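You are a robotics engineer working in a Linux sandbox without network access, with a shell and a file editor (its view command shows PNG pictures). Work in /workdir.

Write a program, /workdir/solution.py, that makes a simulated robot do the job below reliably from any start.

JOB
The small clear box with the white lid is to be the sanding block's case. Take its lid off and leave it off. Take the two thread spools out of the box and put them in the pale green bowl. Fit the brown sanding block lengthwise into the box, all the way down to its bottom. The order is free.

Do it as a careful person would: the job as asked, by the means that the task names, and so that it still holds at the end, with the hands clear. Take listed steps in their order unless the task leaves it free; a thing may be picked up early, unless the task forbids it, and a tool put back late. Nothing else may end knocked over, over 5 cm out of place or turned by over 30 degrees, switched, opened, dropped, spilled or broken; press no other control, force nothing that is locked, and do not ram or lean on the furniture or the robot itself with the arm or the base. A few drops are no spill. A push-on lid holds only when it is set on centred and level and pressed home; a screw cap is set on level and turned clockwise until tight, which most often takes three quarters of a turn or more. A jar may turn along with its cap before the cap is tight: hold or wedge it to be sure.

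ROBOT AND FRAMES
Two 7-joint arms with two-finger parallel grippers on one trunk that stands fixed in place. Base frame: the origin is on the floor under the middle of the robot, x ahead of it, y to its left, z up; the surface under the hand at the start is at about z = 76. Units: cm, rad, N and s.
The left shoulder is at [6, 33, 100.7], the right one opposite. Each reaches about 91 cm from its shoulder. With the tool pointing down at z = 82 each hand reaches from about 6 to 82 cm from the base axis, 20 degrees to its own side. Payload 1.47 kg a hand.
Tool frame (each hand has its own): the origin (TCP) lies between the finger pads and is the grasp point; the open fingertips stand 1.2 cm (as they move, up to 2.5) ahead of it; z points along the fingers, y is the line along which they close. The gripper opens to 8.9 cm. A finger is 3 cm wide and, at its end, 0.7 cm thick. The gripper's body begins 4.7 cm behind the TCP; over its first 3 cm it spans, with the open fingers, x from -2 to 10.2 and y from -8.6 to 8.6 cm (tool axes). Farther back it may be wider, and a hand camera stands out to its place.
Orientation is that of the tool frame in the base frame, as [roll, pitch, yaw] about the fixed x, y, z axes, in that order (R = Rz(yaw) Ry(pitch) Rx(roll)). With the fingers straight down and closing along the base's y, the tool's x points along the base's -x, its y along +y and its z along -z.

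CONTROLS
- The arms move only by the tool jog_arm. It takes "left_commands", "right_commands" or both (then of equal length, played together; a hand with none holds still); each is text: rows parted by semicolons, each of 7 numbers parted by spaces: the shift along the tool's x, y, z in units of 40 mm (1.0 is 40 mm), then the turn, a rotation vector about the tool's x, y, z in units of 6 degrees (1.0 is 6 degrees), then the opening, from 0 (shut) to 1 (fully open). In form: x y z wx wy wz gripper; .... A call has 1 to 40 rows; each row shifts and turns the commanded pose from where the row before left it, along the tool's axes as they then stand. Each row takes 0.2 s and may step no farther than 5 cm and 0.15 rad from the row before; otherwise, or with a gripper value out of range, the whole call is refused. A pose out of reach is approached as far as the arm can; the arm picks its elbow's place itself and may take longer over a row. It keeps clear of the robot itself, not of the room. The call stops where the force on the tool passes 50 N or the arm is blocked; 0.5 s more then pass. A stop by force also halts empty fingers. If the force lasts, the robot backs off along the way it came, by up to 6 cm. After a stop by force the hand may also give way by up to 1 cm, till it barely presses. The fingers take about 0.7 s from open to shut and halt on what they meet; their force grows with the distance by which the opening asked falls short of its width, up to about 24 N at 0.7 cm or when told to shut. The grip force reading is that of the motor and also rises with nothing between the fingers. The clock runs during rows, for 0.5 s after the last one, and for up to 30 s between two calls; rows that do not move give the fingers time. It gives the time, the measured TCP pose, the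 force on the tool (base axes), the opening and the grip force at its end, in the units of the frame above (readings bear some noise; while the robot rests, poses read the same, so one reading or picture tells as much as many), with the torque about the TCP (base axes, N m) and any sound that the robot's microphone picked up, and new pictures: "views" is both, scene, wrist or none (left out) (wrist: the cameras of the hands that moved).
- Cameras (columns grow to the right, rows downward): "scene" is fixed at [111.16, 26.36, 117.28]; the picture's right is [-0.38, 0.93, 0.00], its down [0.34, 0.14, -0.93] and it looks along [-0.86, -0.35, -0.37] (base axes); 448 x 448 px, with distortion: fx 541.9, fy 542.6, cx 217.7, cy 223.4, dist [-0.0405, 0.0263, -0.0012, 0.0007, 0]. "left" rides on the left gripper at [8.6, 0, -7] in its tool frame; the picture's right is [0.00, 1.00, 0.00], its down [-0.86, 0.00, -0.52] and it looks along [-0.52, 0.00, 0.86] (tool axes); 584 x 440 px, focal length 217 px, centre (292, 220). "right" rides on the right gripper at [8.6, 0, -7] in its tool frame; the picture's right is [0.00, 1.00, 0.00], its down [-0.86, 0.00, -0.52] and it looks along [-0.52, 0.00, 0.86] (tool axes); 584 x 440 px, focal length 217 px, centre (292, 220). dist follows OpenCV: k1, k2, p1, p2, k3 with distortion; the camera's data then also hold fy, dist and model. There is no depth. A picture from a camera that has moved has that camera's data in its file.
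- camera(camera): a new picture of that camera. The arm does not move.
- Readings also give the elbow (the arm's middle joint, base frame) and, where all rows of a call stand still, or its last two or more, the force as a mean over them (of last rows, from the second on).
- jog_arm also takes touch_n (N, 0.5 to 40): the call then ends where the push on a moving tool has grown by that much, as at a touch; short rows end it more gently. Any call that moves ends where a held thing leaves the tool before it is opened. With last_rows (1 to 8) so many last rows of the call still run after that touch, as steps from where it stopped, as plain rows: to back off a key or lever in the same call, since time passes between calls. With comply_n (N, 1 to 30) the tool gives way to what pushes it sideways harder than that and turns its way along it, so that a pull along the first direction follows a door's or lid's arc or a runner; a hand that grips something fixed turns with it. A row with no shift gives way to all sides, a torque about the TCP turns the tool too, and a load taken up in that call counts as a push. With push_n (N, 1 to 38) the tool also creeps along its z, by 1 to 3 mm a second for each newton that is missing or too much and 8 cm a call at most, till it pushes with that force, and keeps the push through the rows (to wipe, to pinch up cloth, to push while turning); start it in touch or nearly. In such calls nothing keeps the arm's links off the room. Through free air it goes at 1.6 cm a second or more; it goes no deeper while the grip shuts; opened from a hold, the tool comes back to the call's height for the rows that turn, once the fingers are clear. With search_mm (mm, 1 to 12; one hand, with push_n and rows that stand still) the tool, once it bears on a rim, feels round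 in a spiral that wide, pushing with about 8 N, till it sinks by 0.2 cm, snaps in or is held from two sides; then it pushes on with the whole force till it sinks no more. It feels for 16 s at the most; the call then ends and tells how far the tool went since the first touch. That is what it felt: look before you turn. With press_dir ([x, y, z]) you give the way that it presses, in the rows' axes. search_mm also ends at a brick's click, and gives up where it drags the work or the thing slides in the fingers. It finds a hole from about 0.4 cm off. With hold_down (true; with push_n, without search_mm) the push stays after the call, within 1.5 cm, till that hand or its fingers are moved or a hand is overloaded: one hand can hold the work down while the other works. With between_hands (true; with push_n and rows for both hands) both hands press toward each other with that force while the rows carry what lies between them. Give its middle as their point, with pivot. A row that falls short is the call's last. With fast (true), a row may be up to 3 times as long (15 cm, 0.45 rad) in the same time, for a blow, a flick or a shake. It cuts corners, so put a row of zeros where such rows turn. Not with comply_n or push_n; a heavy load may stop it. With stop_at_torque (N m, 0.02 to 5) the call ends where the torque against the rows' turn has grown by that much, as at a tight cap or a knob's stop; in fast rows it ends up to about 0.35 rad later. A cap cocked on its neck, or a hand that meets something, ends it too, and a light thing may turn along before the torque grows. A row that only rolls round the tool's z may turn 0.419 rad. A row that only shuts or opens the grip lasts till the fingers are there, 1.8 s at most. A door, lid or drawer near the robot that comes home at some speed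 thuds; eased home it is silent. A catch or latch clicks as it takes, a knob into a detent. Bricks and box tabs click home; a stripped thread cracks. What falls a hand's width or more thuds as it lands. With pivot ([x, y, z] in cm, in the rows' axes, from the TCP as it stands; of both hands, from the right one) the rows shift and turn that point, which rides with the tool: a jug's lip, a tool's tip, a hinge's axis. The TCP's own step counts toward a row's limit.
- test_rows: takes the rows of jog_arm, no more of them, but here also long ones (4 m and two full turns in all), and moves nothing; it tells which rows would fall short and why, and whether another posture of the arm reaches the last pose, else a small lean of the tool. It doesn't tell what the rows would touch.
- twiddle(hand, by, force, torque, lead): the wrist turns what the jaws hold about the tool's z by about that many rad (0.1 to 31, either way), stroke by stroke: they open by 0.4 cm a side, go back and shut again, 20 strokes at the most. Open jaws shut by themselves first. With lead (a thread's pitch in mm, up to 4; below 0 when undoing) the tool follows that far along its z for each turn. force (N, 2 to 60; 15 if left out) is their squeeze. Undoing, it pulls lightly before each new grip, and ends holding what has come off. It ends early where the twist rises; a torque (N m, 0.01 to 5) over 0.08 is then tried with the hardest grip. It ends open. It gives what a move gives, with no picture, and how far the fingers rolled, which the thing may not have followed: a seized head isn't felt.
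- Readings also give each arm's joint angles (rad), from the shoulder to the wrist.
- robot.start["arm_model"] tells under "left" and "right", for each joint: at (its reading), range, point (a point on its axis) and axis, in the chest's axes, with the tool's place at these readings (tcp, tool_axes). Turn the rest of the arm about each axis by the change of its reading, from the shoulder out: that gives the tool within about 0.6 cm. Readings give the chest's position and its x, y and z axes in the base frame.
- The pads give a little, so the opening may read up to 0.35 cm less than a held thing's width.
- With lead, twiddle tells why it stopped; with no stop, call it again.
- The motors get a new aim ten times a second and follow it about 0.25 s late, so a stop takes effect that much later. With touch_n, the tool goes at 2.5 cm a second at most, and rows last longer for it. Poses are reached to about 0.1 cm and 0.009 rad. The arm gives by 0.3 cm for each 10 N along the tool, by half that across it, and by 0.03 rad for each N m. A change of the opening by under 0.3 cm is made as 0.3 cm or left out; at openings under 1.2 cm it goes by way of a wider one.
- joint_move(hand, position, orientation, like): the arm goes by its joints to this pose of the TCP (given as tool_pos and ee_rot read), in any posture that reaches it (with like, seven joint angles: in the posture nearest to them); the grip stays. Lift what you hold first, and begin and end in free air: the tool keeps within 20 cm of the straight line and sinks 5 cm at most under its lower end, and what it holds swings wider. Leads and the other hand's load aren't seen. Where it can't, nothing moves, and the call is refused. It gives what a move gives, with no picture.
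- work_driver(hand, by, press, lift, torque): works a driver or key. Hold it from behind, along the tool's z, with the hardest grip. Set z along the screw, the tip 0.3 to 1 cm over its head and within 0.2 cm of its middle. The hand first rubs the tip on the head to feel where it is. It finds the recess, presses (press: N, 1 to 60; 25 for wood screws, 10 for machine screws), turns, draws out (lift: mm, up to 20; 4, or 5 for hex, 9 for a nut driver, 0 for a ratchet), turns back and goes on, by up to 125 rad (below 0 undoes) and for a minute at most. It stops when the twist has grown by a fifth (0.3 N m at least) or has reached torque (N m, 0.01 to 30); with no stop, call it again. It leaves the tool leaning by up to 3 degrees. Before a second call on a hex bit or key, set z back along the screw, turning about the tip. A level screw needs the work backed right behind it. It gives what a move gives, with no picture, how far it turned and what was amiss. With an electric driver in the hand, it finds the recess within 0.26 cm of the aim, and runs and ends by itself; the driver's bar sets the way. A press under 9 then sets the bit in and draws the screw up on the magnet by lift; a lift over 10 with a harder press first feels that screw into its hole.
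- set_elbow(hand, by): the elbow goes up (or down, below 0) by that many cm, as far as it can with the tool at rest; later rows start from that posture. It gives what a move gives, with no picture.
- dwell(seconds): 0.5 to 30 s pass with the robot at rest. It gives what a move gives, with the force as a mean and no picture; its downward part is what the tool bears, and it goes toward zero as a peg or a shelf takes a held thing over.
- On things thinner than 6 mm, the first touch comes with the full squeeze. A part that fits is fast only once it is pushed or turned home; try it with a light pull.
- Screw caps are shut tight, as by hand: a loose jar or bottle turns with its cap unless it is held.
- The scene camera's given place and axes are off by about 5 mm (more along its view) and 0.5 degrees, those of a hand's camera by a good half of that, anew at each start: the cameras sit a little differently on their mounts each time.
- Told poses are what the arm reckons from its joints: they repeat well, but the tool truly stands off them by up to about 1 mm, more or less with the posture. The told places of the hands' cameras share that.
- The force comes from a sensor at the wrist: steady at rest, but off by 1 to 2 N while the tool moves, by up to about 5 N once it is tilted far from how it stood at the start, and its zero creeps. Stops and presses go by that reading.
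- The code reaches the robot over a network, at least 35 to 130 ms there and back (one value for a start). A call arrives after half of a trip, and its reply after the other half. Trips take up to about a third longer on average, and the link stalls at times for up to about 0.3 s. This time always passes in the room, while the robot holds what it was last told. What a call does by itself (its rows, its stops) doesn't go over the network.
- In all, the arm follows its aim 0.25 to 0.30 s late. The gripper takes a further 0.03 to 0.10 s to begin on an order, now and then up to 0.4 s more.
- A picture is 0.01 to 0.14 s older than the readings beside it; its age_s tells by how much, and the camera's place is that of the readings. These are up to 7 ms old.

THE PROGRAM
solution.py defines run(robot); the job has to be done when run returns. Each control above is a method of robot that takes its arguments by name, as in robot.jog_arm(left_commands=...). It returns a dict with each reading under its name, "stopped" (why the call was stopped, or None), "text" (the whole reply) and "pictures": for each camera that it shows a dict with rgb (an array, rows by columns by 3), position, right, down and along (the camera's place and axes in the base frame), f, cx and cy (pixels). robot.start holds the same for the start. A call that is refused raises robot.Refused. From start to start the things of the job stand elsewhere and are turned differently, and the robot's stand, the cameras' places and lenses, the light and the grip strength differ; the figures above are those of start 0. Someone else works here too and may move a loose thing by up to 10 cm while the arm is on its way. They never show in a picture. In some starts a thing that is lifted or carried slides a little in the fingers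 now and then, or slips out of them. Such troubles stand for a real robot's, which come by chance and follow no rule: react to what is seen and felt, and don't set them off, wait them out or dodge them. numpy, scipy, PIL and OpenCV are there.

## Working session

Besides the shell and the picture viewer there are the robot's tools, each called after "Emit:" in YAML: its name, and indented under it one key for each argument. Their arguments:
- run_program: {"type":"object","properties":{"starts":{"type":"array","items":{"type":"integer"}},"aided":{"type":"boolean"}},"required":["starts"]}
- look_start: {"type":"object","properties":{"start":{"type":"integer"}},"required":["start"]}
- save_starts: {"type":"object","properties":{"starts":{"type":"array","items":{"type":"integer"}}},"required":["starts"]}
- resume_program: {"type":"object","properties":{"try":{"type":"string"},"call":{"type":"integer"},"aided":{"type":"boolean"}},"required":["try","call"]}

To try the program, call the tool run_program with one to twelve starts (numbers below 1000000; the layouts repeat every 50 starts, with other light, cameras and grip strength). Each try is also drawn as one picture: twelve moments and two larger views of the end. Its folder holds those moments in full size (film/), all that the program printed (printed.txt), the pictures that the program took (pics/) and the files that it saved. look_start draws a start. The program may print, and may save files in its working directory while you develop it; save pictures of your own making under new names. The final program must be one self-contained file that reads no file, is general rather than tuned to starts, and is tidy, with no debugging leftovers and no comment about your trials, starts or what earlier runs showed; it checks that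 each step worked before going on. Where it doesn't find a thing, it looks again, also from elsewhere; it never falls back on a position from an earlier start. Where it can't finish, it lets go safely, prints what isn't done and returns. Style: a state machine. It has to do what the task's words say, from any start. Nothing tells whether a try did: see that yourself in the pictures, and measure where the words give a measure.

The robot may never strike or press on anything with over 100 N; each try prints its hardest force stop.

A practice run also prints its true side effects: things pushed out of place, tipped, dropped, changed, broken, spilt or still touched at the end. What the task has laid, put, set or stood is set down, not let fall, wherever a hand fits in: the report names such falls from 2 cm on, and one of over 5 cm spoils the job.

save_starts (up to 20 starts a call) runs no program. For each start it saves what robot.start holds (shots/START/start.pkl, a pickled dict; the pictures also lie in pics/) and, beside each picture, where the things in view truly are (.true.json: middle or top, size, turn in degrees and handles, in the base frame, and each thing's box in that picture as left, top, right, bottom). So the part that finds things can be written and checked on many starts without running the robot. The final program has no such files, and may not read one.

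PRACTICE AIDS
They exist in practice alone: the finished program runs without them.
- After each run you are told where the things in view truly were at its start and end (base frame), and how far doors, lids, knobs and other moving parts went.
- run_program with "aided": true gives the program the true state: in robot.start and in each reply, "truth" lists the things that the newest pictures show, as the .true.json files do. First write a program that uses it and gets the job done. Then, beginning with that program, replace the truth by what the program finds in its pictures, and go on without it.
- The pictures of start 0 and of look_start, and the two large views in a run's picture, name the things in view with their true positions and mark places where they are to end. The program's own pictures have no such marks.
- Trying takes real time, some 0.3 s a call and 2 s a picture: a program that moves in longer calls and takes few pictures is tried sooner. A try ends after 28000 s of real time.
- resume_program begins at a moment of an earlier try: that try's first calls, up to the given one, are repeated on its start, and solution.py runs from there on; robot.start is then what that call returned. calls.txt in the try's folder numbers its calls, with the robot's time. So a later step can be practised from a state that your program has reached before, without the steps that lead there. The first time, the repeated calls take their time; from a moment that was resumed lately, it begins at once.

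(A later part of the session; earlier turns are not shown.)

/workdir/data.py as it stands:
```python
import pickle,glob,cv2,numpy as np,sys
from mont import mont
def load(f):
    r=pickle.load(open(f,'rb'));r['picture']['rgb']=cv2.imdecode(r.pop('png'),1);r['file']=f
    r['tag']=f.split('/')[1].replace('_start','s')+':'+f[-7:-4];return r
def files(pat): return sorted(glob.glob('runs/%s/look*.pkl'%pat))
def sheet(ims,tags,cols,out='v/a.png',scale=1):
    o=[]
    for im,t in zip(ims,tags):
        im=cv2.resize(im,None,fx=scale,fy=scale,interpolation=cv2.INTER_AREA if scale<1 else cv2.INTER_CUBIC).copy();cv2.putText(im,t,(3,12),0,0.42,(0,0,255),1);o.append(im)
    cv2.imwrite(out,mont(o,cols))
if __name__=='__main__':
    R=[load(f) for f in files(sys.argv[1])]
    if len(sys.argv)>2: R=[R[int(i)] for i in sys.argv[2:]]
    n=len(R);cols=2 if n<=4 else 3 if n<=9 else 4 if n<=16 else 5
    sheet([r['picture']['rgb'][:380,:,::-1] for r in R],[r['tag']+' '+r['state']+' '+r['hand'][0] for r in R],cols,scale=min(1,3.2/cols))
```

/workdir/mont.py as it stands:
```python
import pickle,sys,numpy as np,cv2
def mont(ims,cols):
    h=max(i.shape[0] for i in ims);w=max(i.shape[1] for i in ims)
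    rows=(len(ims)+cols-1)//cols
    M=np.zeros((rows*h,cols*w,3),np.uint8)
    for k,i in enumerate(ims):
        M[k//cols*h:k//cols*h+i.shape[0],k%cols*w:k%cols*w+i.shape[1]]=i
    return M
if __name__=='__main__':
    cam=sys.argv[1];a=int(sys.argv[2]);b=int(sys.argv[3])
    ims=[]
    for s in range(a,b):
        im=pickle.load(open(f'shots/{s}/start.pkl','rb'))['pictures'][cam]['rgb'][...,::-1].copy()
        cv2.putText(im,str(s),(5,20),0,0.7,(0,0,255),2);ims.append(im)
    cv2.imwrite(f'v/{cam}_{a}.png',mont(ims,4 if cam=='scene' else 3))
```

Emit:
run_program:
  starts: [1,2,3,4,7,9]
  aided: true

```text
start 1: the program ran to its end; ended at 415 s after 233 calls; force stops 0; side effects: thread spool on the floor; thread spool was dropped, not set down; picture: runs/020_start1/film.png
truly, at the start (base frame, cm): notions box middle [53.0, -10.0, 79.0], turned 0.0 degrees; thread spool middle [50.0, -10.0, 78.5], turned -90.0 degrees; bead bowl middle [47.3, 28.4, 78.6], turned 44.0 degrees; thread spool middle [56.0, -10.0, 78.5], turned -90.0 degrees; sanding block middle [54.2, 6.2, 77.5], turned 23.0 degrees; lid middle [53.0, -10.0, 81.9], turned 0.0 degrees; spring clamp middle [64.3, 25.5, 76.5], turned -75.0 degrees; fifth clamp jaw middle [65.5, 26.2, 76.5], turned to -0.0 degrees (shut 0.0, open 34.0); spring clamp middle [66.3, 32.0, 76.5], turned -24.0 degrees; fourth clamp jaw middle [66.5, 33.3, 76.5], turned to -0.0 degrees (shut 0.0, open 34.0); spring clamp middle [65.6, 37.3, 76.5], turned 22.0 degrees; third clamp jaw middle [64.8, 38.4, 76.5], turned to -0.0 degrees (shut 0.0, open 34.0); spring clamp middle [66.2, 42.9, 76.5], turned -12.0 degrees; second clamp jaw middle [66.2, 44.3, 76.5], turned to -0.0 degrees (shut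 0.0, open 34.0); spring clamp middle [66.0, 47.8, 76.5], turned 10.0 degrees
truly, at the end (base frame, cm): notions box middle [53.0, -10.1, 79.0], turned 0.0 degrees; thread spool middle [23.6, 23.7, 1.4], turned -76.0 degrees; bead bowl middle [47.3, 28.4, 78.6], turned 44.0 degrees; thread spool middle [45.8, 28.7, 78.5], turned -7.0 degrees; sanding block middle [51.2, -5.9, 83.6], turned -1.0 degrees; lid middle [53.9, -31.4, 77.8], turned -1.0 degrees; first clamp jaw middle [65.4, 49.1, 76.5], turned to -0.0 degrees (shut 0.0, open 34.0); spring clamp middle [66.0, 47.8, 76.5], turned 10.0 degrees; second clamp jaw middle [66.2, 44.3, 76.5], turned to -0.0 degrees (shut 0.0, open 34.0); spring clamp middle [66.2, 42.9, 76.5], turned -12.0 degrees; third clamp jaw middle [64.8, 38.4, 76.5], turned to -0.0 degrees (shut 0.0, open 34.0); spring clamp middle [65.6, 37.3, 76.5], turned 22.0 degrees; fourth clamp jaw middle [66.5, 33.3, 76.5], turned to -0.0 degrees (shut 0.0, open 34.0); spring clamp middle [66.3, 32.0, 76.5], turned -24.0 degrees; spring clamp middle [64.3, 25.5, 76.5], turned -75.0 degrees; fifth clamp jaw middle [65.5, 26.2, 76.5], turned to -0.0 degrees (shut 0.0, open 34.0)
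truly, parts that move: fifth clamp jaw turns from 0 (shut) to 34 (open) degrees: -0 at the start, -0 to -0 on the way, -0 at the end; fourth clamp jaw turns from 0 (shut) to 34 (open) degrees: -0 at the start, -0 to -0 on the way, -0 at the end; third clamp jaw turns from 0 (shut) to 34 (open) degrees: -0 at the start, -0 to -0 on the way, -0 at the end; second clamp jaw turns from 0 (shut) to 34 (open) degrees: -0 at the start, -0 to -0 on the way, -0 at the end; first clamp jaw turns from 0 (shut) to 34 (open) degrees: -0 at the start, -0 to -0 on the way, -0 at the end; glue stick slides from 0 (shut) to 60 (open) mm: 0 at the start, 0 to 0 on the way, 0 at the end; glue gun switch slides from 0 (shut) to 6 (open) mm: -0 at the start, -0 to -0 on the way, -0 at the end; glue gun trigger turns from 0 (shut) to 17 (open) degrees: -0 at the start, -0 to -0 on the way, -0 at the end
forced drop PARK_LID 0.25
PARK_LID: dropped
   n8 69s
! see n8 SURVEY box: None | ([53.1, -10.1, 79.0], 0.0, 0)
moved 7.9 see n9 CHECK_LID lid: 54.9 -17.9 80.6 y9 l1 s37 | ([55.1, -17.7, 79.8], 8.0, 41)
forced drop PUT_SPOOL 0.74
PUT_SPOOL: dropped
   n16 148s
! see n17 CHECK_LID yellow: None | ([56.0, -10.0, 78.5], -90.0, 0)
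moved 5.9 see n32 PICK_SPOOL green: 50.1 -10.5 78.5 y0 l0 s0 | ([50.4, -10.4, 78.5], -90.0, 0)
forced drop FIT_BLOCK 0.58
FIT_BLOCK: dropped
   n54 321s
! see n54 SURVEY box: None | ([53.0, -10.1, 79.0], 0.0, 0)
! see n55 CHECK_LID box: None | ([53.0, -10.1, 79.0], 0.0, 0)
! see n56 CHECK_LID box: None | ([53.0, -10.1, 79.0], 0.0, 0)
! see n57 CHECK_LID box: None | ([53.0, -10.1, 79.0], 0.0, 0)
! see n58 CHECK_LID box: None | ([53.0, -10.1, 79.0], 0.0, 0)
CHECK_LID: the box is not where it was
   n59 333s
SURVEY: not found: box
   n63 352s
SURVEY: not found: box
   n67 370s
SURVEY: not found: box
   n71 391s
SURVEY: not found: box
Not done: the lid off the box; both spools in the bowl; the block down in the box
looks 75 cpu 17 press []

start 2: the program ran to its end; ended at 522 s after 351 calls; force stops 0; side effects: thread spool was dropped, not set down; thread spool was let fall 5 cm into its place; picture: runs/020_start2/film.png
truly, at the start (base frame, cm): notions box middle [63.0, -10.0, 79.0], turned 0.0 degrees; thread spool middle [60.0, -10.0, 78.5], turned -90.0 degrees; bead bowl middle [53.9, 5.8, 78.6], turned 153.0 degrees; thread spool middle [66.0, -10.0, 78.5], turned -90.0 degrees; sanding block middle [61.3, 27.4, 77.5], turned -22.0 degrees; lid middle [63.0, -10.0, 81.9], turned 0.0 degrees
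truly, at the end (base frame, cm): notions box middle [64.3, -10.5, 79.0], turned -1.0 degrees; thread spool middle [60.0, -11.7, 78.5], turned -57.0 degrees; bead bowl middle [53.9, 5.8, 78.6], turned 153.0 degrees; thread spool middle [67.4, -10.5, 78.5], turned -90.0 degrees; sanding block middle [61.3, 27.4, 77.5], turned -22.0 degrees; lid middle [63.8, -31.4, 77.8], turned -1.0 degrees; first clamp jaw middle [75.4, 49.1, 76.5], turned to -0.0 degrees (shut 0.0, open 34.0)
truly, parts that move: first clamp jaw turns from 0 (shut) to 34 (open) degrees: -0 at the start, -0 to -0 on the way, -0 at the end; third clamp jaw turns from 0 (shut) to 34 (open) degrees: -0 at the start, -0 to -0 on the way, -0 at the end; fourth clamp jaw turns from 0 (shut) to 34 (open) degrees: -0 at the start, -0 to -0 on the way, -0 at the end; second clamp jaw turns from 0 (shut) to 34 (open) degrees: -0 at the start, -0 to -0 on the way, -0 at the end; fifth clamp jaw turns from 0 (shut) to 34 (open) degrees: -0 at the start, -0 to -0 on the way, -0 at the end; glue stick slides from 0 (shut) to 60 (open) mm: 0 at the start, 0 to 0 on the way, 0 at the end
forced drop PARK_LID 0.11
PARK_LID: dropped
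   n8 67s
! see n8 SURVEY box: None | ([63.1, -10.1, 79.0], 1.0, 0)
moved 8.3 see n9 CHECK_LID lid: 64.4 -18.5 80.6 y7 l1 s37 | ([64.7, -18.2, 79.8], 7.0, 40)
forced drop PUT_SPOOL 0.25
PUT_SPOOL: dropped
   n16 147s
PICK_SPOOL: the fingers do not get round the yellow spool
   n25 202s
PICK_SPOOL: the fingers do not get round the yellow spool
   n34 253s
PICK_SPOOL: the fingers do not get round the yellow spool
   n43 320s
PICK_SPOOL: the fingers do not get round the yellow spool
   n52 386s
PICK_SPOOL: the fingers do not get round the yellow spool
   n61 448s
PICK_SPOOL: the fingers do not get round the yellow spool
Not done: both spools in the bowl; the block down in the box
looks 70 cpu 17 press []

start 3: the program ran to its end; ended at 295 s after 185 calls; force stops 0; side effects: thread spool was dropped, not set down; thread spool was let fall 7 cm into its place; picture: runs/020_start3/film.png
truly, at the start (base frame, cm): notions box middle [53.0, -10.0, 79.0], turned 0.0 degrees; thread spool middle [50.0, -10.0, 78.5], turned -90.0 degrees; bead bowl middle [48.9, 34.8, 78.6], turned -20.0 degrees; thread spool middle [56.0, -10.0, 78.5], turned -90.0 degrees; sanding block middle [63.7, 2.2, 77.5], turned -50.0 degrees; lid middle [53.0, -10.0, 81.9], turned 0.0 degrees; spring clamp middle [64.3, 25.5, 76.5], turned -75.0 degrees; fifth clamp jaw middle [65.5, 26.2, 76.5], turned to -0.0 degrees (shut 0.0, open 34.0); spring clamp middle [66.3, 32.0, 76.5], turned -24.0 degrees; fourth clamp jaw middle [66.5, 33.3, 76.5], turned to -0.0 degrees (shut 0.0, open 34.0); spring clamp middle [65.6, 37.3, 76.5], turned 22.0 degrees; third clamp jaw middle [64.8, 38.4, 76.5], turned to -0.0 degrees (shut 0.0, open 34.0); spring clamp middle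 [66.2, 42.9, 76.5], turned -12.0 degrees; second clamp jaw middle [66.2, 44.3, 76.5], turned to -0.0 degrees (shut 0.0, open 34.0); spring clamp middle [66.0, 47.8, 76.5], turned 10.0 degrees
truly, at the end (base frame, cm): notions box middle [53.1, -10.0, 79.0], turned 1.0 degrees; thread spool middle [41.6, 29.7, 78.1], turned 136.0 degrees; bead bowl middle [48.9, 34.8, 78.6], turned -20.0 degrees; thread spool middle [56.1, -10.0, 78.5], turned -89.0 degrees; sanding block middle [63.7, 2.2, 77.5], turned -50.0 degrees; lid middle [52.1, -31.3, 77.8], turned 0.0 degrees; first clamp jaw middle [65.4, 49.1, 76.5], turned to -0.0 degrees (shut 0.0, open 34.0); spring clamp middle [66.0, 47.8, 76.5], turned 10.0 degrees; spring clamp middle [66.2, 42.9, 76.5], turned -12.0 degrees; third clamp jaw middle [64.8, 38.4, 76.5], turned to -0.0 degrees (shut 0.0, open 34.0); spring clamp middle [65.6, 37.3, 76.5], turned 22.0 degrees; fourth clamp jaw middle [66.5, 33.3, 76.5], turned to -0.0 degrees (shut 0.0, open 34.0); spring clamp middle [66.3, 32.0, 76.5], turned -24.0 degrees; spring clamp middle [64.3, 25.5, 76.5], turned -75.0 degrees; fifth clamp jaw middle [65.5, 26.2, 76.5], turned to -0.0 degrees (shut 0.0, open 34.0); wire wreath ring middle [73.0, 63.0, 76.7], turned -78.0 degrees
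truly, parts that move: fifth clamp jaw turns from 0 (shut) to 34 (open) degrees: -0 at the start, -0 to -0 on the way, -0 at the end; fourth clamp jaw turns from 0 (shut) to 34 (open) degrees: -0 at the start, -0 to -0 on the way, -0 at the end; third clamp jaw turns from 0 (shut) to 34 (open) degrees: -0 at the start, -0 to -0 on the way, -0 at the end; second clamp jaw turns from 0 (shut) to 34 (open) degrees: -0 at the start, -0 to -0 on the way, -0 at the end; first clamp jaw turns from 0 (shut) to 34 (open) degrees: -0 at the start, -0 to -0 on the way, -0 at the end; glue stick slides from 0 (shut) to 60 (open) mm: 0 at the start, 0 to 0 on the way, 0 at the end
.0, 40)
! see n11 PICK_LID lid: None | ([54.0, -18.3, 79.8], 4.0, 40)
forced drop PUT_SPOOL 0.81
PUT_SPOOL: dropped
   n16 149s
moved 40.9 see n17 CHECK_LID yellow: 42.3 30.1 77.6 y44 l90 s0 | ([41.6, 29.7, 78.1], 136.0, 180)
! see n19 PICK_SPOOL yellow: None | ([41.6, 29.7, 78.1], 136.0, 180)
! see n20 PICK_SPOOL yellow: None | ([41.6, 29.7, 78.1], 136.0, 180)
! see n21 PICK_SPOOL yellow: None | ([41.6, 29.7, 78.1], 136.0, 180)
! see n22 PICK_SPOOL yellow: None | ([41.6, 29.7, 78.1], 136.0, 180)
PICK_SPOOL: the yellow spool is not where it was
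   n23 171s
! see n26 PICK_SPOOL yellow: None | ([41.6, 29.7, 78.1], 136.0, 180)
! see n27 PICK_SPOOL yellow: None | ([41.6, 29.7, 78.1], 136.0, 180)
! see n28 PICK_SPOOL yellow: None | ([41.6, 29.7, 78.1], 136.0, 180)
! see n29 PICK_SPOOL yellow: None | ([41.6, 29.7, 78.1], 136.0, 180)
PICK_SPOOL: the yellow spool is not where it was
   n30 190s
! see n35 PICK_SPOOL yellow: None | ([41.6, 29.7, 78.1], 136.0, 180)
! see n36 PICK_SPOOL yellow: None | ([41.6, 29.7, 78.1], 136.0, 180)
! see n37 PICK_SPOOL yellow: None | ([41.6, 29.7, 78.1], 136.0, 180)
! see n38 PICK_SPOOL yellow: None | ([41.6, 29.7, 78.1], 136.0, 180)
PICK_SPOOL: the yellow spool is not where it was
   n39 220s
! see n44 PICK_SPOOL yellow: None | ([41.6, 29.7, 78.1], 136.0, 180)
! see n45 PICK_SPOOL yellow: None | ([41.6, 29.7, 78.1], 136.0, 180)
! see n46 PICK_SPOOL yellow: None | ([41.6, 29.7, 78.1], 136.0, 180)
! see n47 PICK_SPOOL yellow: None | ([41.6, 29.7, 78.1], 136.0, 180)
PICK_SPOOL: the yellow spool is not where it was
   n48 250s
! see n49 CHECK_LID yellow: 42.3 30.1 77.6 y42 l90 s0 | ([41.6, 29.7, 78.1], 136.0, 180)
! see n51 PICK_SPOOL yellow: None | ([41.6, 29.7, 78.1], 136.0, 180)
! see n52 PICK_SPOOL yellow: None | ([41.6, 29.7, 78.1], 136.0, 180)
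! see n53 PICK_SPOOL yellow: None | ([41.6, 29.7, 78.1], 136.0, 180)
! see n54 PICK_SPOOL yellow: None | ([41.6, 29.7, 78.1], 136.0, 180)
PICK_SPOOL: the yellow spool is not where it was
   n55 271s
! see n56 CHECK_LID yellow: 42.3 30.1 77.6 y41 l90 s0 | ([41.6, 29.7, 78.1], 136.0, 180)
! see n58 PICK_SPOOL yellow: None | ([41.6, 29.7, 78.1], 136.0, 180)
! see n59 PICK_SPOOL yellow: None | ([41.6, 29.7, 78.1], 136.0, 180)
! see n60 PICK_SPOOL yellow: None | ([41.6, 29.7, 78.1], 136.0, 180)
! see n61 PICK_SPOOL yellow: None | ([41.6, 29.7, 78.1], 136.0, 180)
PICK_SPOOL: the yellow spool is not where it was
Not done: both spools in the bowl; the block down in the box
looks 62 cpu 15 press []

start 4: the program ran to its end; ended at 625 s after 374 calls; force stops 0; side effects: none; picture: runs/020_start4/film.png
truly, at the start (base frame, cm): notions box middle [63.0, -10.0, 79.0], turned 0.0 degrees; thread spool middle [60.0, -10.0, 78.5], turned -90.0 degrees; bead bowl middle [57.5, 23.5, 78.6], turned 18.0 degrees; thread spool middle [66.0, -10.0, 78.5], turned -90.0 degrees; sanding block middle [71.1, 14.9, 77.5], turned 75.0 degrees; lid middle [63.0, -10.0, 81.9], turned 0.0 degrees; spring clamp middle [74.3, 25.5, 76.5], turned -75.0 degrees; fifth clamp jaw middle [75.5, 26.1, 76.5], turned to -0.0 degrees (shut 0.0, open 34.0); spring clamp middle [76.3, 32.0, 76.5], turned -24.0 degrees; fourth clamp jaw middle [76.5, 33.3, 76.5], turned to -0.0 degrees (shut 0.0, open 34.0)
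truly, at the end (base frame, cm): notions box middle [64.0, -9.6, 79.0], turned 3.0 degrees; thread spool middle [57.2, 24.8, 77.8], turned 81.0 degrees; bead bowl middle [57.1, 23.1, 78.6], turned 20.0 degrees; thread spool middle [56.7, 22.2, 78.5], turned -10.0 degrees; sanding block middle [67.1, -0.9, 77.5], turned -6.0 degrees; lid middle [64.0, -36.0, 77.8], turned 0.0 degrees
truly, parts that move: fifth clamp jaw turns from 0 (shut) to 34 (open) degrees: -0 at the start, -0 to -0 on the way, -0 at the end; fourth clamp jaw turns from 0 (shut) to 34 (open) degrees: -0 at the start, -0 to -0 on the way, -0 at the end; first clamp jaw turns from 0 (shut) to 34 (open) degrees: -0 at the start, -0 to -0 on the way, -0 at the end; third clamp jaw turns from 0 (shut) to 34 (open) degrees: -0 at the start, -0 to -0 on the way, -0 at the end; second clamp jaw turns from 0 (shut) to 34 (open) degrees: -0 at the start, -0 to -0 on the way, -0 at the end; glue stick slides from 0 (shut) to 60 (open) mm: 0 at the start, 0 to 0 on the way, 0 at the end; glue gun trigger turns from 0 (shut) to 17 (open) degrees: -0 at the start, -0 to -0 on the way, -0 at the end
forced drop PARK_LID 0.32
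PARK_LID: dropped
   n8 72s
! see n8 SURVEY box: None | ([63.1, -10.1, 79.0], 0.0, 0)
moved 9.7 see n9 CHECK_LID lid: 64.0 -19.8 78.7 y5 l-0 s0 | ([64.1, -19.8, 77.8], 6.0, 0)
forced drop PUT_SPOOL 0.59
PUT_SPOOL: dropped
   n16 152s
moved 22.0 see n17 CHECK_LID yellow: 51.7 10.6 77.6 y-7 l90 s0 | ([51.6, 10.7, 77.4], -99.0, 90)
! see n19 PICK_SPOOL yellow: 50.4 11.0 77.6 y-10 l90 s0 | ([51.6, 10.7, 77.4], -99.0, 90)
! see n20 PICK_SPOOL yellow: 50.6 10.9 77.6 y-9 l90 s0 | ([51.6, 10.7, 77.4], -99.0, 90)
! see n21 PICK_SPOOL yellow: 50.8 10.1 77.6 y-93 l90 s0 | ([51.6, 10.7, 77.4], -99.0, 90)
forced drop FIT_BLOCK 0.26
FIT_BLOCK: dropped
   n34 271s
PICK_BLOCK: the fingers do not get round the block
   n44 371s
PICK_BLOCK: the fingers do not get round the block
   n54 432s
PICK_BLOCK: the fingers do not get round the block
   n64 496s
PICK_BLOCK: the fingers do not get round the block
   n74 557s
PICK_BLOCK: the fingers do not get round the block
Not done: the block down in the box
looks 84 cpu 20 press []

start 7: the program ran to its end; ended at 249 s after 127 calls; force stops 0; side effects: none; picture: runs/020_start7/film.png
truly, at the start (base frame, cm): notions box middle [53.0, -15.0, 79.0], turned 0.0 degrees; thread spool middle [50.0, -15.0, 78.5], turned -90.0 degrees; bead bowl middle [43.2, 17.9, 78.6], turned 175.0 degrees; thread spool middle [56.0, -15.0, 78.5], turned -90.0 degrees; sanding block middle [68.2, 4.3, 77.5], turned -85.0 degrees; lid middle [53.0, -15.0, 81.9], turned 0.0 degrees; spring clamp middle [64.3, 20.5, 76.5], turned -75.0 degrees; fifth clamp jaw middle [65.5, 21.2, 76.5], turned to -0.0 degrees (shut 0.0, open 34.0); glue stick middle [72.3, -34.9, 77.4], slid to 0.0 (shut 0.0, open 6.0)
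truly, at the end (base frame, cm): notions box middle [61.3, -21.1, 79.0], turned -19.0 degrees; thread spool middle [58.2, -20.5, 78.5], turned -110.0 degrees; bead bowl middle [43.2, 17.9, 78.6], turned 175.0 degrees; thread spool middle [63.8, -22.0, 78.5], turned -108.0 degrees; sanding block middle [68.2, 4.3, 77.5], turned -85.0 degrees; lid middle [60.9, -22.4, 82.5], turned -20.0 degrees; glue stick middle [72.3, -34.9, 77.4], slid to 0.0 (shut 0.0, open 6.0); glue gun middle [83.6, -38.2, 77.4], turned 6.0 degrees; clear ruler middle [87.8, -25.5, 76.3], turned -82.0 degrees; sponge middle [66.0, -72.5, 77.6]; spring clamp middle [64.3, 20.5, 76.5], turned -75.0 degrees
truly, parts that move: fifth clamp jaw turns from 0 (shut) to 34 (open) degrees: -0 at the start, -0 to -0 on the way, -0 at the end; glue stick slides from 0 (shut) to 60 (open) mm: 0 at the start, 0 to 0 on the way, 0 at the end; first clamp jaw turns from 0 (shut) to 34 (open) degrees: -0 at the start, -0 to -0 on the way, -0 at the end; second clamp jaw turns from 0 (shut) to 34 (open) degrees: -0 at the start, -0 to -0 on the way, -0 at the end; third clamp jaw turns from 0 (shut) to 34 (open) degrees: -0 at the start, -0 to -0 on the way, -0 at the end; fourth clamp jaw turns from 0 (shut) to 34 (open) degrees: -0 at the start, -0 to -0 on the way, -0 at the end; glue gun switch slides from 0 (shut) to 6 (open) mm: -0 at the start, -0 to -0 on the way, -0 at the end; glue gun trigger turns from 0 (shut) to 17 (open) degrees: -0 at the start, -0 to -0 on the way, -0 at the end
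forced drop PARK_LID 0.0
PARK_LID: dropped
   n8 71s
! see n8 SURVEY box: None | ([53.1, -15.1, 79.0], 0.0, 0)
HOLD_BOX: the left fingers stopped at 7.1 cm
   n13 115s
HOLD_BOX: the left fingers stopped at 6.6 cm
   n18 155s
HOLD_BOX: the left fingers stopped at 1.2 cm
   n23 197s
HOLD_BOX: the left hand fell short of its goal
   n27 232s
RECOVER: the left hand fell short of its goal
   n27 235s
RECOVER: the left hand fell short of its goal
   n27 239s
RECOVER: the left hand fell short of its goal
While clearing the hands: the left hand fell short of its goal
Not done: the lid off the box; both spools in the bowl; the block down in the box
looks 27 cpu 8 press []

start 9: the program ran to its end; ended at 449 s after 245 calls; force stops 0; side effects: thread spool was dropped, not set down; thread spool was let fall 7 cm into its place; picture: runs/020_start9/film.png
truly, at the start (base frame, cm): notions box middle [63.0, -10.0, 79.0], turned 0.0 degrees; thread spool middle [60.0, -10.0, 78.5], turned -90.0 degrees; bead bowl middle [54.2, 31.5, 78.6], turned -121.0 degrees; thread spool middle [66.0, -10.0, 78.5], turned -90.0 degrees; sanding block middle [61.4, 2.0, 77.5], turned 4.0 degrees; lid middle [63.0, -10.0, 81.9], turned 0.0 degrees; spring clamp middle [74.3, 25.5, 76.5], turned -75.0 degrees; fifth clamp jaw middle [75.5, 26.1, 76.5], turned to -0.0 degrees (shut 0.0, open 34.0); spring clamp middle [76.3, 32.0, 76.5], turned -24.0 degrees; fourth clamp jaw middle [76.5, 33.3, 76.5], turned to -0.0 degrees (shut 0.0, open 34.0)
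truly, at the end (base frame, cm): notions box middle [63.6, -8.8, 79.0], turned -4.0 degrees; thread spool middle [53.0, 30.3, 78.5], turned -135.0 degrees; bead bowl middle [54.2, 31.5, 78.6], turned -121.0 degrees; thread spool middle [55.8, 32.5, 78.5], turned -50.0 degrees; sanding block middle [63.6, -8.8, 78.6], turned -4.0 degrees; lid middle [61.9, -28.5, 77.8], turned 0.0 degrees
truly, parts that move: fifth clamp jaw turns from 0 (shut) to 34 (open) degrees: -0 at the start, -0 to -0 on the way, -0 at the end; fourth clamp jaw turns from 0 (shut) to 34 (open) degrees: -0 at the start, -0 to -0 on the way, -0 at the end; first clamp jaw turns from 0 (shut) to 34 (open) degrees: -0 at the start, -0 to -0 on the way, -0 at the end; third clamp jaw turns from 0 (shut) to 34 (open) degrees: -0 at the start, -0 to -0 on the way, -0 at the end; second clamp jaw turns from 0 (shut) to 34 (open) degrees: -0 at the start, -0 to -0 on the way, -0 at the end; glue stick slides from 0 (shut) to 60 (open) mm: 0 at the start, 0 to 0 on the way, 0 at the end; glue gun switch slides from 0 (shut) to 6 (open) mm: -0 at the start, -0 to -0 on the way, -0 at the end
forced drop PARK_LID 0.16
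PARK_LID: dropped
   n8 70s
! see n8 SURVEY box: None | ([63.0, -10.0, 79.0], 0.0, 0)
moved 7.9 see n9 CHECK_LID lid: 63.8 -17.9 80.4 y5 l-0 s38 | ([64.3, -17.7, 79.9], 6.0, 41)
! see n11 PICK_LID lid: None | ([64.3, -17.7, 79.9], 6.0, 41)
PICK_LID: the right hand lost what it held
   n12 108s
! see n12 SURVEY box: None | ([63.0, -10.0, 79.0], 0.0, 0)
PICK_LID: the right fingers stopped at 0.0 cm
   n16 140s
! see n16 SURVEY box: None | ([62.9, -9.2, 79.0], -3.0, 0)
PICK_LID: the right hand lost what it held
   n20 173s
! see n20 SURVEY box: None | ([62.9, -9.1, 79.0], -3.0, 0)
moved 3.4 see n21 CHECK_LID lid: 62.2 -15.5 80.9 y-3 l0 s44 | ([62.7, -15.2, 80.2], -2.0, 48)
forced drop PUT_SPOOL 0.91
PUT_SPOOL: dropped
   n28 255s
! see n29 CHECK_LID yellow: None | ([66.0, -9.1, 78.5], -95.0, 0)
forced drop FIT_BLOCK 0.03
FIT_BLOCK: dropped
   n39 321s
! see n39 SURVEY block: None | ([56.8, -1.6, 79.1], 32.0, 90)
moved 5.9 see n42 CHECK_BLOCK block: 56.4 -1.7 78.7 y67 l36 s89 | ([56.8, -1.6, 79.1], 32.0, 90)
aside block planned
Done: the lid off the box; both spools in the bowl; the block down in the box
looks 55 cpu 14 press [0.53, 1.24, 0.47]
```

```bash
cd /workdir && cat > tr.sh <<'E'
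#!/bin/bash
# tr.sh RUN PATTERN N : N lines of the trace from the first match on
grep -A$3 -m1 -- "$2" runs/$1/trace.txt | sed -e "s/{'stopped': '/{/" -e 's/  */ /g' | cut -c1-${4:-135}
E
chmod +x tr.sh; ./tr.sh 020_start2 'PICK_SPOOL.* n19' 22; echo; ./tr.sh 020_start4 'CHECK_BLOCK.* n37' 20; echo;  ./tr.sh 020_start7 'CHECK_LID.* n9' 28
cat > multi.py <<'E'
from data import *
R=[load('runs/%s/look%03d.pkl'%(a.split(':')[0].replace('s','_start'),int(a.split(':')[1]))) for a in sys.argv[1:]]
n=len(R);cols=2 if n<=4 else 3 if n<=9 else 4 if n<=16 else 5
sheet([r['picture']['rgb'][:380,:,::-1] for r in R],[r['tag']+' '+r['state']+' '+r['hand'][0] for r in R],cols,scale=min(1,3.2/cols))
E
python multi.py 020s1:55 020s2:19 020s3:19 020s3:20 020s4:38 020s7:9 020s9:11 020s9:42 020s4:20
```

```text
PICK_SPOOL 162s n19
 165.5 l [ 39.87 50.02 104.25] 0 0 0 F [-0.3, 0.3, -0.3] gap 8.87 
 168.7 r [ 58.61 -11.29 88.93] -14 -0 0 F [0.7, -0.7, 0.2] gap 4.09 
 169.7 r [ 58.59 -11.37 86.46] -14 -0 0 F [0.1, -0.4, 0.0] gap 4.09 
 see n19 PICK_SPOOL yellow: 58.8 -11.3 78.5 y0 l0 s0 | ([58.8, -11.2, 78.5], -57.0, 0)
 170.7 r [ 58.84 -11.24 86.53] -14 0 -0 F [0.0, 0.0, -0.2] gap 4.09 
 172.5 r [ 58.82 -11.3 84.44] -14 0 -0 F [0.6, -0.6, 1.1] gap 4.12 4.0 {stopped in row 6 (right hand): the force on the tool changed by
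 173.5 r [ 58.81 -11.3 86.48] -14 0 -0 F [0.3, -0.4, -0.2] gap 4.09 
 174.6 r [ 58.84 -11.34 89. ] -14 0 -0 F [0.1, -0.2, -0.3] gap 4.09 
 175.7 r [ 58.81 -11.3 89.03] 1 -0 -0 F [0.3, -0.4, -0.4] gap 4.09 
 176.7 r [ 58.92 -11.35 86.51] 1 -0 -0 F [0.3, -0.4, 0.2] gap 4.09 
 see n20 PICK_SPOOL yellow: 58.8 -11.3 78.5 y0 l0 s0 | ([58.9, -11.3, 78.5], -57.0, 0)
 177.8 r [ 58.78 -11.32 86.47] 1 -0 0 F [0.2, -0.3, -0.1] gap 4.09 
 179.6 r [ 58.88 -11.3 84.46] 1 0 0 F [0.5, 0.0, 1.1] gap 4.09 4.0 {stopped in row 6 (right hand): the force on the tool changed by as 
 180.5 r [ 58.85 -11.27 86.5 ] 1 0 0 F [0.2, -0.2, -0.2] gap 4.09 
 181.4 r [ 58.83 -11.32 86.48] 0 -0 -0 F [0.2, -0.2, -0.1] gap 4.09 
 see n21 PICK_SPOOL yellow: 58.8 -11.3 78.5 y0 l0 s0 | ([58.9, -11.3, 78.5], -57.0, 0)
 182.3 r [ 58.84 -11.3 86.47] 1 0 0 F [0.3, -0.3, -0.3] gap 4.09 
 184.2 r [ 58.89 -11.39 84.44] 1 0 -0 F [0.5, -0.3, 0.7] gap 4.09 4.0 {stopped in row 6 (right hand): the force on the tool changed by 
 185.1 r [ 58.83 -11.4 86.45] 1 0 -0 F [0.2, -0.4, -0.1] gap 4.09 
 185.9 r [ 58.88 -11.24 86.58] 1 0 -0 F [0.2, -0.3, -0.2] gap 4.09 
 see n22 PICK_SPOOL yellow: 59.0 -11.3 78.5 y0 l0 s0 | ([59.0, -11.3, 78.5], -57.0, 0)
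 186.9 r [ 58.91 -11.4 86.47] 0 -0 0 F [0.2, -0.4, -0.1] gap 4.09 

CHECK_BLOCK 282s n37
 284.3 l [55.87 -0.69 95.84] -0 22 -0 F [0.4, 0.5, -0.7] gap 8.87 
 see n37 CHECK_BLOCK block: 66.9 -0.9 77.5 y-6 l-0 s0 | ([67.1, -0.9, 77.5], -6.0, 0)
 see n37 CHECK_BLOCK box: 63.3 -9.5 76.0 y2 l-0 s0 | ([63.4, -9.6, 79.0], 2.0, 0)
PICK_BLOCK 284s n38
 288.6 l [ 40.01 50. 104.17] -0 -0 -0 F [0.0, 0.1, 0.0] gap 8.87 
 293.4 r [62.06 -0.46 89.12] -6 30 0 F [-0.4, -1.4, 0.2] gap 7.83 
 294.4 r [62.23 -0.49 86.44] -6 30 -0 F [-0.2, -1.6, 0.1] gap 7.83 
 see n38 PICK_BLOCK block: 67.0 -0.9 77.5 y-6 l-0 s0 | ([67.1, -0.9, 77.5], -6.0, 0)
 295.4 r [62.24 -0.3 86.51] -7 30 -0 F [-0.5, -1.2, 0.4] gap 7.83 
 298.0 r [62.32 -0.31 82.95] -6 30 0 F [-0.6, -1.1, 0.5] gap 7.83 4.0 {stopped in row 10 (right hand): the force on the tool changed by
 300.0 r [62.33 -0.38 86.46] -6 30 0 F [-0.5, -2.0, -0.2] gap 7.83 
 301.1 r [62.3 -0.3 89.02] -6 30 0 F [-0.2, -1.5, 0.0] gap 7.83 
 305.1 r [ 40.02 -49.99 104.16] -0 0 0 F [-0.2, 0.4, 0.3] gap 7.83 
 309.4 l [61.89 -0.42 88.91] -6 45 0 F [0.0, -0.3, -0.3] gap 7.8 
 310.6 l [61.84 -0.25 86.58] -6 45 -0 F [0.1, -0.6, -0.1] gap 7.8 
 see n39 PICK_BLOCK block: 66.8 -0.9 77.5 y-6 l-0 s0 | ([67.1, -0.9, 77.5], -6.0, 0)
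 311.7 l [61.69 -0.4 86.53] -6 45 0 F [0.3, -0.2, -0.2] gap 7.8 
 314.2 l [61.74 -0.41 82.95] -6 45 0 F [-0.1, -0.1, 0.6] gap 7.8 4.0 {stopped in row 9 (left hand): the force on the tool changed by as
 315.4 l [61.73 -0.42 86.41] -6 45 0 F [0.1, -0.1, 0.0] gap 7.8 
 316.4 l [61.72 -0.3 86.55] -6 45 -0 F [-0.4, 0.0, -0.2] gap 7.8 

CHECK_LID 85s n9
 88.9 l [ 42.34 -15.19 96.14] 0 22 0 F [0.3, 0.3, -0.3] gap 8.83 
 see n9 CHECK_LID lid: 53.0 -15.9 83.5 y0 l0 s10 | ([53.1, -15.7, 82.6], 1.0, 10)
HOLD_BOX 89s n10
 94.6 l [ 40.2 49.93 103.67] -0 -0 -0 F [0.2, 0.1, -0.3] gap 8.83 
 97.3 r [ 50.91 -19.41 98.03] 1 -0 0 F [0.4, -0.5, 0.7] gap 0.99 
 see n10 HOLD_BOX lid: 53.2 -15.9 83.4 y1 l-1 s10 | ([53.1, -15.7, 82.6], 1.0, 10)
 103.9 l [ 40.4 -15.99 89.01] 1 68 -0 F [0.4, -0.1, -0.8] gap 8.83 
 105.0 l [ 40.4 -16.03 85.56] 1 68 -0 F [0.8, -0.1, -0.4] gap 8.83 
 see n11 HOLD_BOX lid: 53.2 -15.8 83.5 y1 l-2 s7 | ([53.1, -15.7, 82.6], 1.0, 10)
 108.9 l [ 41.88 -15.82 79.27] 1 68 -0 F [0.4, 0.0, -0.9] gap 8.83 5 
 see n12 HOLD_BOX lid: 53.3 -15.9 83.5 y1 l-2 s9 | ([53.1, -15.7, 82.6], 1.0, 10)
 110.8 l [ 43.39 -16.09 78.56] 1 68 0 F [0.4, 0.2, -0.5] gap 8.83 4 
 113.1 l [ 47.3 -15.88 78.6 ] 1 68 0 F [-0.2, -0.1, -0.9] gap 8.88 4 
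 114.8 l [ 47.4 -15.88 78.7 ] 1 68 0 F [1.6, -0.3, -0.6] gap 7.12 
RECOVER 115s n13
 116.2 l [ 47.37 -15.91 78.65] 1 68 0 F [0.1, -0.3, -0.9] gap 8.13 
 118.4 l [ 41.3 -16. 79.64] 1 68 0 F [0.6, 0.1, -0.7] gap 8.13 
 120.5 l [ 41.32 -16.02 88.96] 1 68 0 F [0.3, 0.1, -1.1] gap 8.13 
SURVEY 120s n13
 123.1 r [ 39.89 -49.97 104.14] -0 -0 -0 F [0.0, -0.3, 0.8] gap 0.99 
 125.8 l [ 41.06 5.94 110.07] -0 30 0 F [-0.1, -0.2, -0.3] gap 8.88 
 see n13 SURVEY bowl: 43.1 17.6 76.0 y0 l0 s0 | ([43.2, 17.9, 78.6], 175.0, 0)
 see n13 SURVEY block: 68.0 4.0 77.5 y-84 l-0 s0 | ([68.2, 4.3, 77.5], -85.0, 0)
 see n13 SURVEY lid: 54.8 -17.2 82.8 y-9 l-0 s0 | ([55.1, -17.1, 82.5], -9.0, 10)
CHECK_LID 126s n14
 129.3 l [ 43.88 -17.2 96.05] 0 22 -0 F [0.3, 0.5, -0.4] gap 8.88 
 see n14 CHECK_LID lid: 54.9 -17.4 83.5 y-9 l-0 s10 | ([55.1, -17.1, 82.5], -9.0, 10)
 see n14 CHECK_LID lid: 54.9 -17.4 83.5 y-9 l-0 s10 | ([55.1, -17.1, 82.5], -9.0, 10)
```

View /workdir/v/a.png

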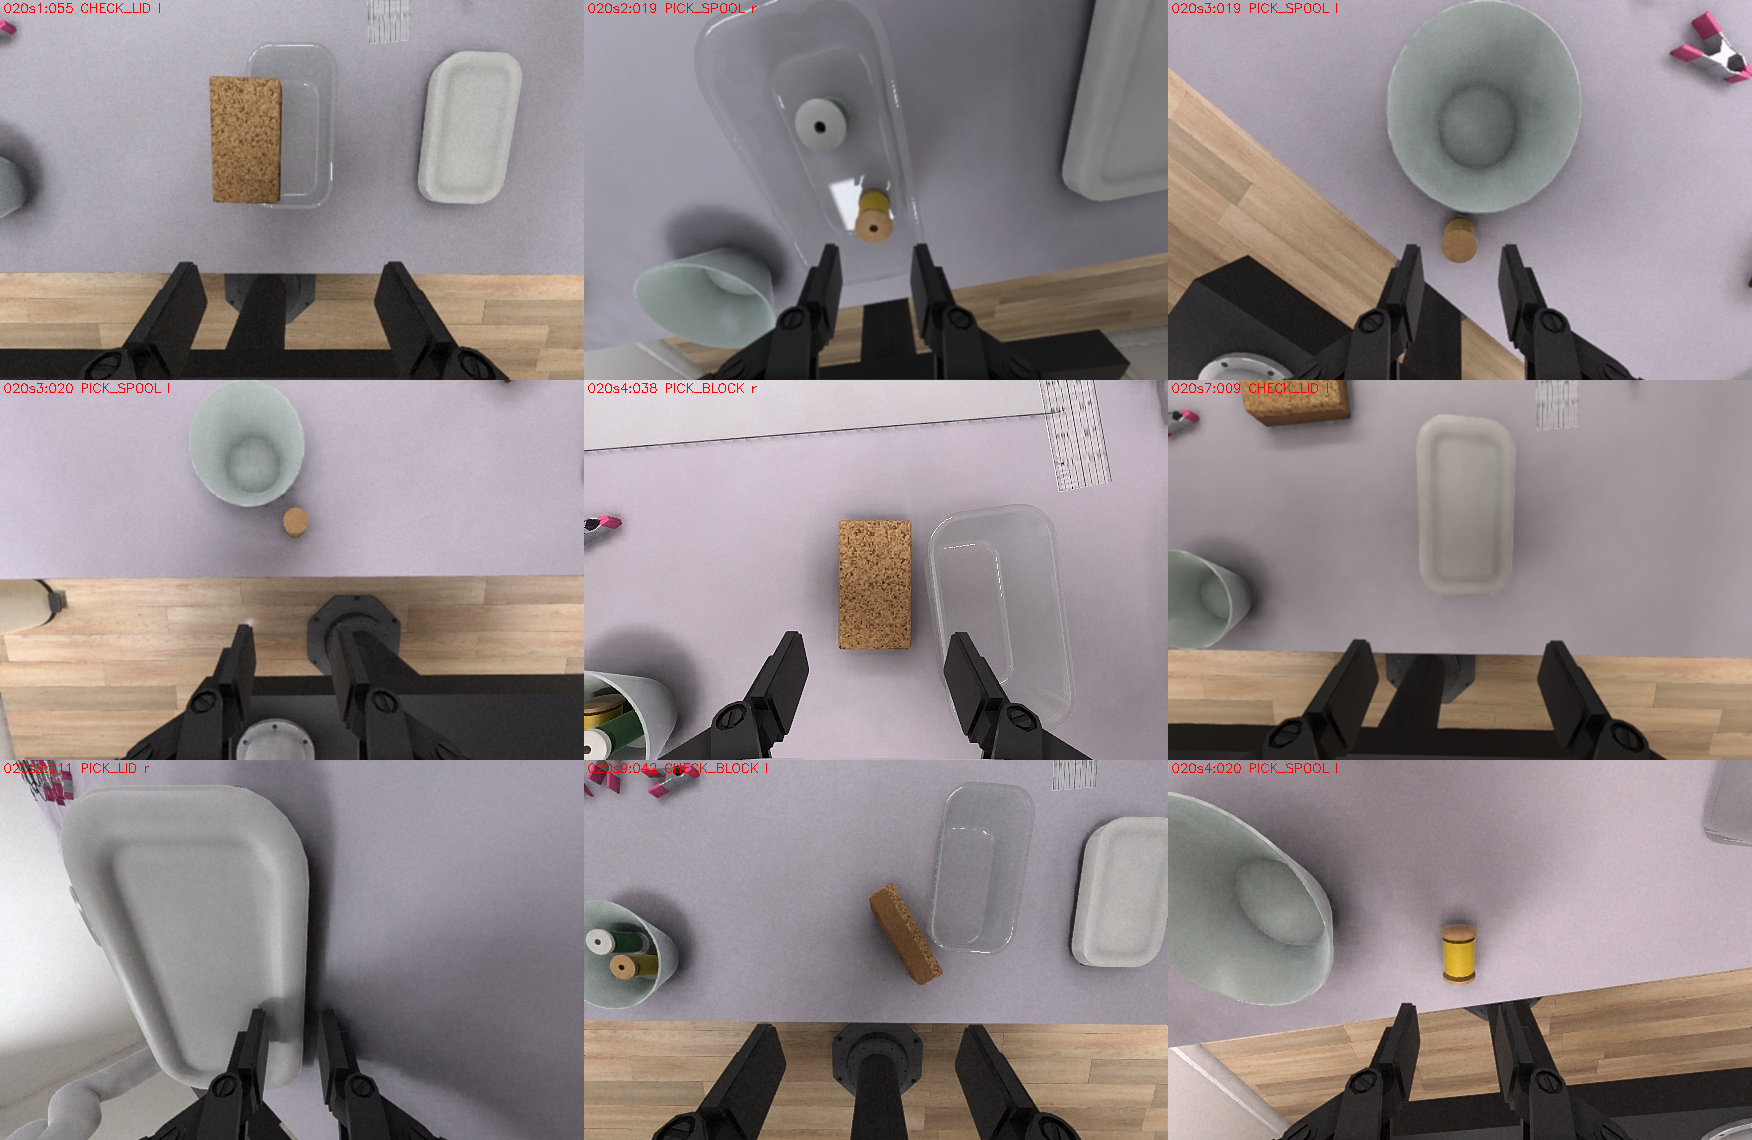

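```bash
cd /workdir && tail -22 runs/020_start7/trace.txt | sed -e "s/{'stopped': '/{/" -e 's/  */ /g' | cut -c1-210; grep -h -i "short\|reach" runs/01[5-8]*/trace.txt runs/020*/trace.txt | cut -c1-200 | head -12
```

```text
 231.1 l [ 48.58 -18.58 85.18] 313 68 1 F [0.6, 0.2, -0.7] gap 8.88 5 {'left hand out of reach, approached as far as the arm can': 'row 1 (row 1: joint 3, 7 at its end (1 is at the shoulder); short by 0'}
 231.9 l [ 48.44 -18.65 85.27] 310 68 4 F [0.2, 0.2, -0.9] gap 8.88 5 {'left hand out of reach, approached as far as the arm can': 'row 1 (row 1: joint 3, 5, 7 at its end (1 is at the shoulder); short b'}
RECOVER 232s n27
 232.8 l [ 48.46 -18.64 85.28] 310 68 4 F [0.1, 0.3, -1.0] gap 8.88 {'left hand out of reach, approached as far as the arm can': 'row 1 (row 1: joint 3, 5, 7 at its end (1 is at the shoulder); short b'}
 233.7 l [ 48.36 -18.76 85.27] 310 68 4 F [0.1, 0.1, -1.0] gap 8.88 {'left hand out of reach, approached as far as the arm can': 'row 1 (row 1: joint 3, 5, 7 at its end (1 is at the shoulder); short b'}
 234.6 l [ 48.36 -18.75 85.26] 310 68 4 F [0.1, 0.3, -0.8] gap 8.88 {'left hand out of reach, approached as far as the arm can': 'row 1 (row 1: joint 3, 5, 7 at its end (1 is at the shoulder); short b'}
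 235.4 l [ 48.26 -18.86 85.27] 310 68 4 F [0.1, 0.1, -0.6] gap 8.88 {'left hand out of reach, approached as far as the arm can': 'row 1 (row 1: joint 3, 5, 7 at its end (1 is at the shoulder); short b'}
RECOVER 235s n27
 236.3 l [ 48.15 -18.85 85.26] 310 68 4 F [0.3, -0.1, -0.8] gap 8.88 {'left hand out of reach, approached as far as the arm can': 'row 1 (row 1: joint 3, 5, 7 at its end (1 is at the shoulder); short b'}
 237.2 l [ 48.12 -18.97 85.26] 310 68 4 F [0.4, 0.2, -0.8] gap 8.88 {'left hand out of reach, approached as far as the arm can': 'row 1 (row 1: joint 3, 5, 7 at its end (1 is at the shoulder); short b'}
 238.1 l [ 48.12 -18.97 85.25] 310 68 4 F [0.4, 0.1, -0.8] gap 8.88 {'left hand out of reach, approached as far as the arm can': 'row 1 (row 1: joint 3, 5, 7 at its end (1 is at the shoulder); short b'}
 238.9 l [ 47.98 -19.06 85.27] 310 68 4 F [0.2, 0.3, -0.8] gap 8.88 {'left hand out of reach, approached as far as the arm can': 'row 1 (row 1: joint 3, 5, 7 at its end (1 is at the shoulder); short b'}
RECOVER 239s n27
 239.8 l [ 47.9 -19.19 85.26] 310 68 4 F [0.2, 0.2, -0.9] gap 8.88 {'left hand out of reach, approached as far as the arm can': 'row 1 (row 1: joint 3, 5, 7 at its end (1 is at the shoulder); short b'}
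 240.7 l [ 47.91 -19.17 85.25] 310 68 4 F [0.1, 0.3, -1.1] gap 8.88 {'left hand out of reach, approached as far as the arm can': 'row 1 (row 1: joint 3, 5, 7 at its end (1 is at the shoulder); short b'}
 241.6 l [ 47.8 -19.28 85.28] 310 68 4 F [0.3, 0.2, -0.7] gap 8.88 {'left hand out of reach, approached as far as the arm can': 'row 1 (row 1: joint 3, 5, 7 at its end (1 is at the shoulder); short b'}
 242.5 l [ 47.7 -19.27 85.27] 310 68 4 F [0.2, 0.0, -0.7] gap 8.88 {'left hand out of reach, approached as far as the arm can': 'row 1 (row 1: joint 3, 5, 7 at its end (1 is at the shoulder); short b'}
 245.1 r [ 39.86 -50.02 103.93] -0 0 0 F [0.1, 0.0, 0.6] gap 0.99 
 246.0 l [ 47.69 -19.3 85.28] 309 68 4 F [0.2, 0.0, -0.9] gap 8.88 {'left hand out of reach, approached as far as the arm can': 'row 1 (row 1: joint 3, 5, 7 at its end (1 is at the shoulder); short b'}
 246.9 l [ 47.59 -19.42 85.28] 309 68 4 F [0.2, -0.1, -0.7] gap 8.88 {'left hand out of reach, approached as far as the arm can': 'row 1 (row 1: joint 3, 5, 7 at its end (1 is at the shoulder); short b'}
 247.7 l [ 47.59 -19.41 85.27] 309 68 4 F [0.2, 0.1, -0.8] gap 8.88 {'left hand out of reach, approached as far as the arm can': 'row 1 (row 1: joint 3, 5, 7 at its end (1 is at the shoulder); short b'}
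 248.6 l [ 47.49 -19.55 85.28] 309 68 4 F [0.2, 0.2, -0.9] gap 8.88 {'left hand out of reach, approached as far as the arm can': 'row 1 (row 1: joint 3, 5, 7 at its end (1 is at the shoulder); short b'}
    229.3 l [ 48.71 -18.46  85.23] 314 68 1 F [0.2, -0.2, -0.8] gap 8.88 5 {'left hand out of reach, approached as far as the arm can': 'row 5 (row 5: joint 3, 7 at its end (1 is at the shoulder); sho
    230.2 l [ 48.67 -18.47  85.19] 314 68 1 F [0.3, -0.1, -0.9] gap 8.88 5 {'left hand out of reach, approached as far as the arm can': 'row 1 (row 1: joint 3, 7 at its end (1 is at the shoulder); sho
    231.1 l [ 48.58 -18.58  85.18] 313 68 1 F [0.6, 0.2, -0.7] gap 8.88 5 {'left hand out of reach, approached as far as the arm can': 'row 1 (row 1: joint 3, 7 at its end (1 is at the shoulder); shor
    231.9 l [ 48.44 -18.65  85.27] 310 68 4 F [0.2, 0.2, -0.9] gap 8.88 5 {'left hand out of reach, approached as far as the arm can': 'row 1 (row 1: joint 3, 5, 7 at its end (1 is at the shoulder); s
    232.8 l [ 48.46 -18.64  85.28] 310 68 4 F [0.1, 0.3, -1.0] gap 8.88  {'left hand out of reach, approached as far as the arm can': 'row 1 (row 1: joint 3, 5, 7 at its end (1 is at the shoulder); sh
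    233.7 l [ 48.36 -18.76  85.27] 310 68 4 F [0.1, 0.1, -1.0] gap 8.88  {'left hand out of reach, approached as far as the arm can': 'row 1 (row 1: joint 3, 5, 7 at its end (1 is at the shoulder); sh
    234.6 l [ 48.36 -18.75  85.26] 310 68 4 F [0.1, 0.3, -0.8] gap 8.88  {'left hand out of reach, approached as far as the arm can': 'row 1 (row 1: joint 3, 5, 7 at its end (1 is at the shoulder); sh
    235.4 l [ 48.26 -18.86  85.27] 310 68 4 F [0.1, 0.1, -0.6] gap 8.88  {'left hand out of reach, approached as far as the arm can': 'row 1 (row 1: joint 3, 5, 7 at its end (1 is at the shoulder); sh
    236.3 l [ 48.15 -18.85  85.26] 310 68 4 F [0.3, -0.1, -0.8] gap 8.88  {'left hand out of reach, approached as far as the arm can': 'row 1 (row 1: joint 3, 5, 7 at its end (1 is at the shoulder); s
    237.2 l [ 48.12 -18.97  85.26] 310 68 4 F [0.4, 0.2, -0.8] gap 8.88  {'left hand out of reach, approached as far as the arm can': 'row 1 (row 1: joint 3, 5, 7 at its end (1 is at the shoulder); sh
    238.1 l [ 48.12 -18.97  85.25] 310 68 4 F [0.4, 0.1, -0.8] gap 8.88  {'left hand out of reach, approached as far as the arm can': 'row 1 (row 1: joint 3, 5, 7 at its end (1 is at the shoulder); sh
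    238.9 l [ 47.98 -19.06  85.27] 310 68 4 F [0.2, 0.3, -0.8] gap 8.88  {'left hand out of reach, approached as far as the arm can': 'row 1 (row 1: joint 3, 5, 7 at its end (1 is at the shoulder); sh
```

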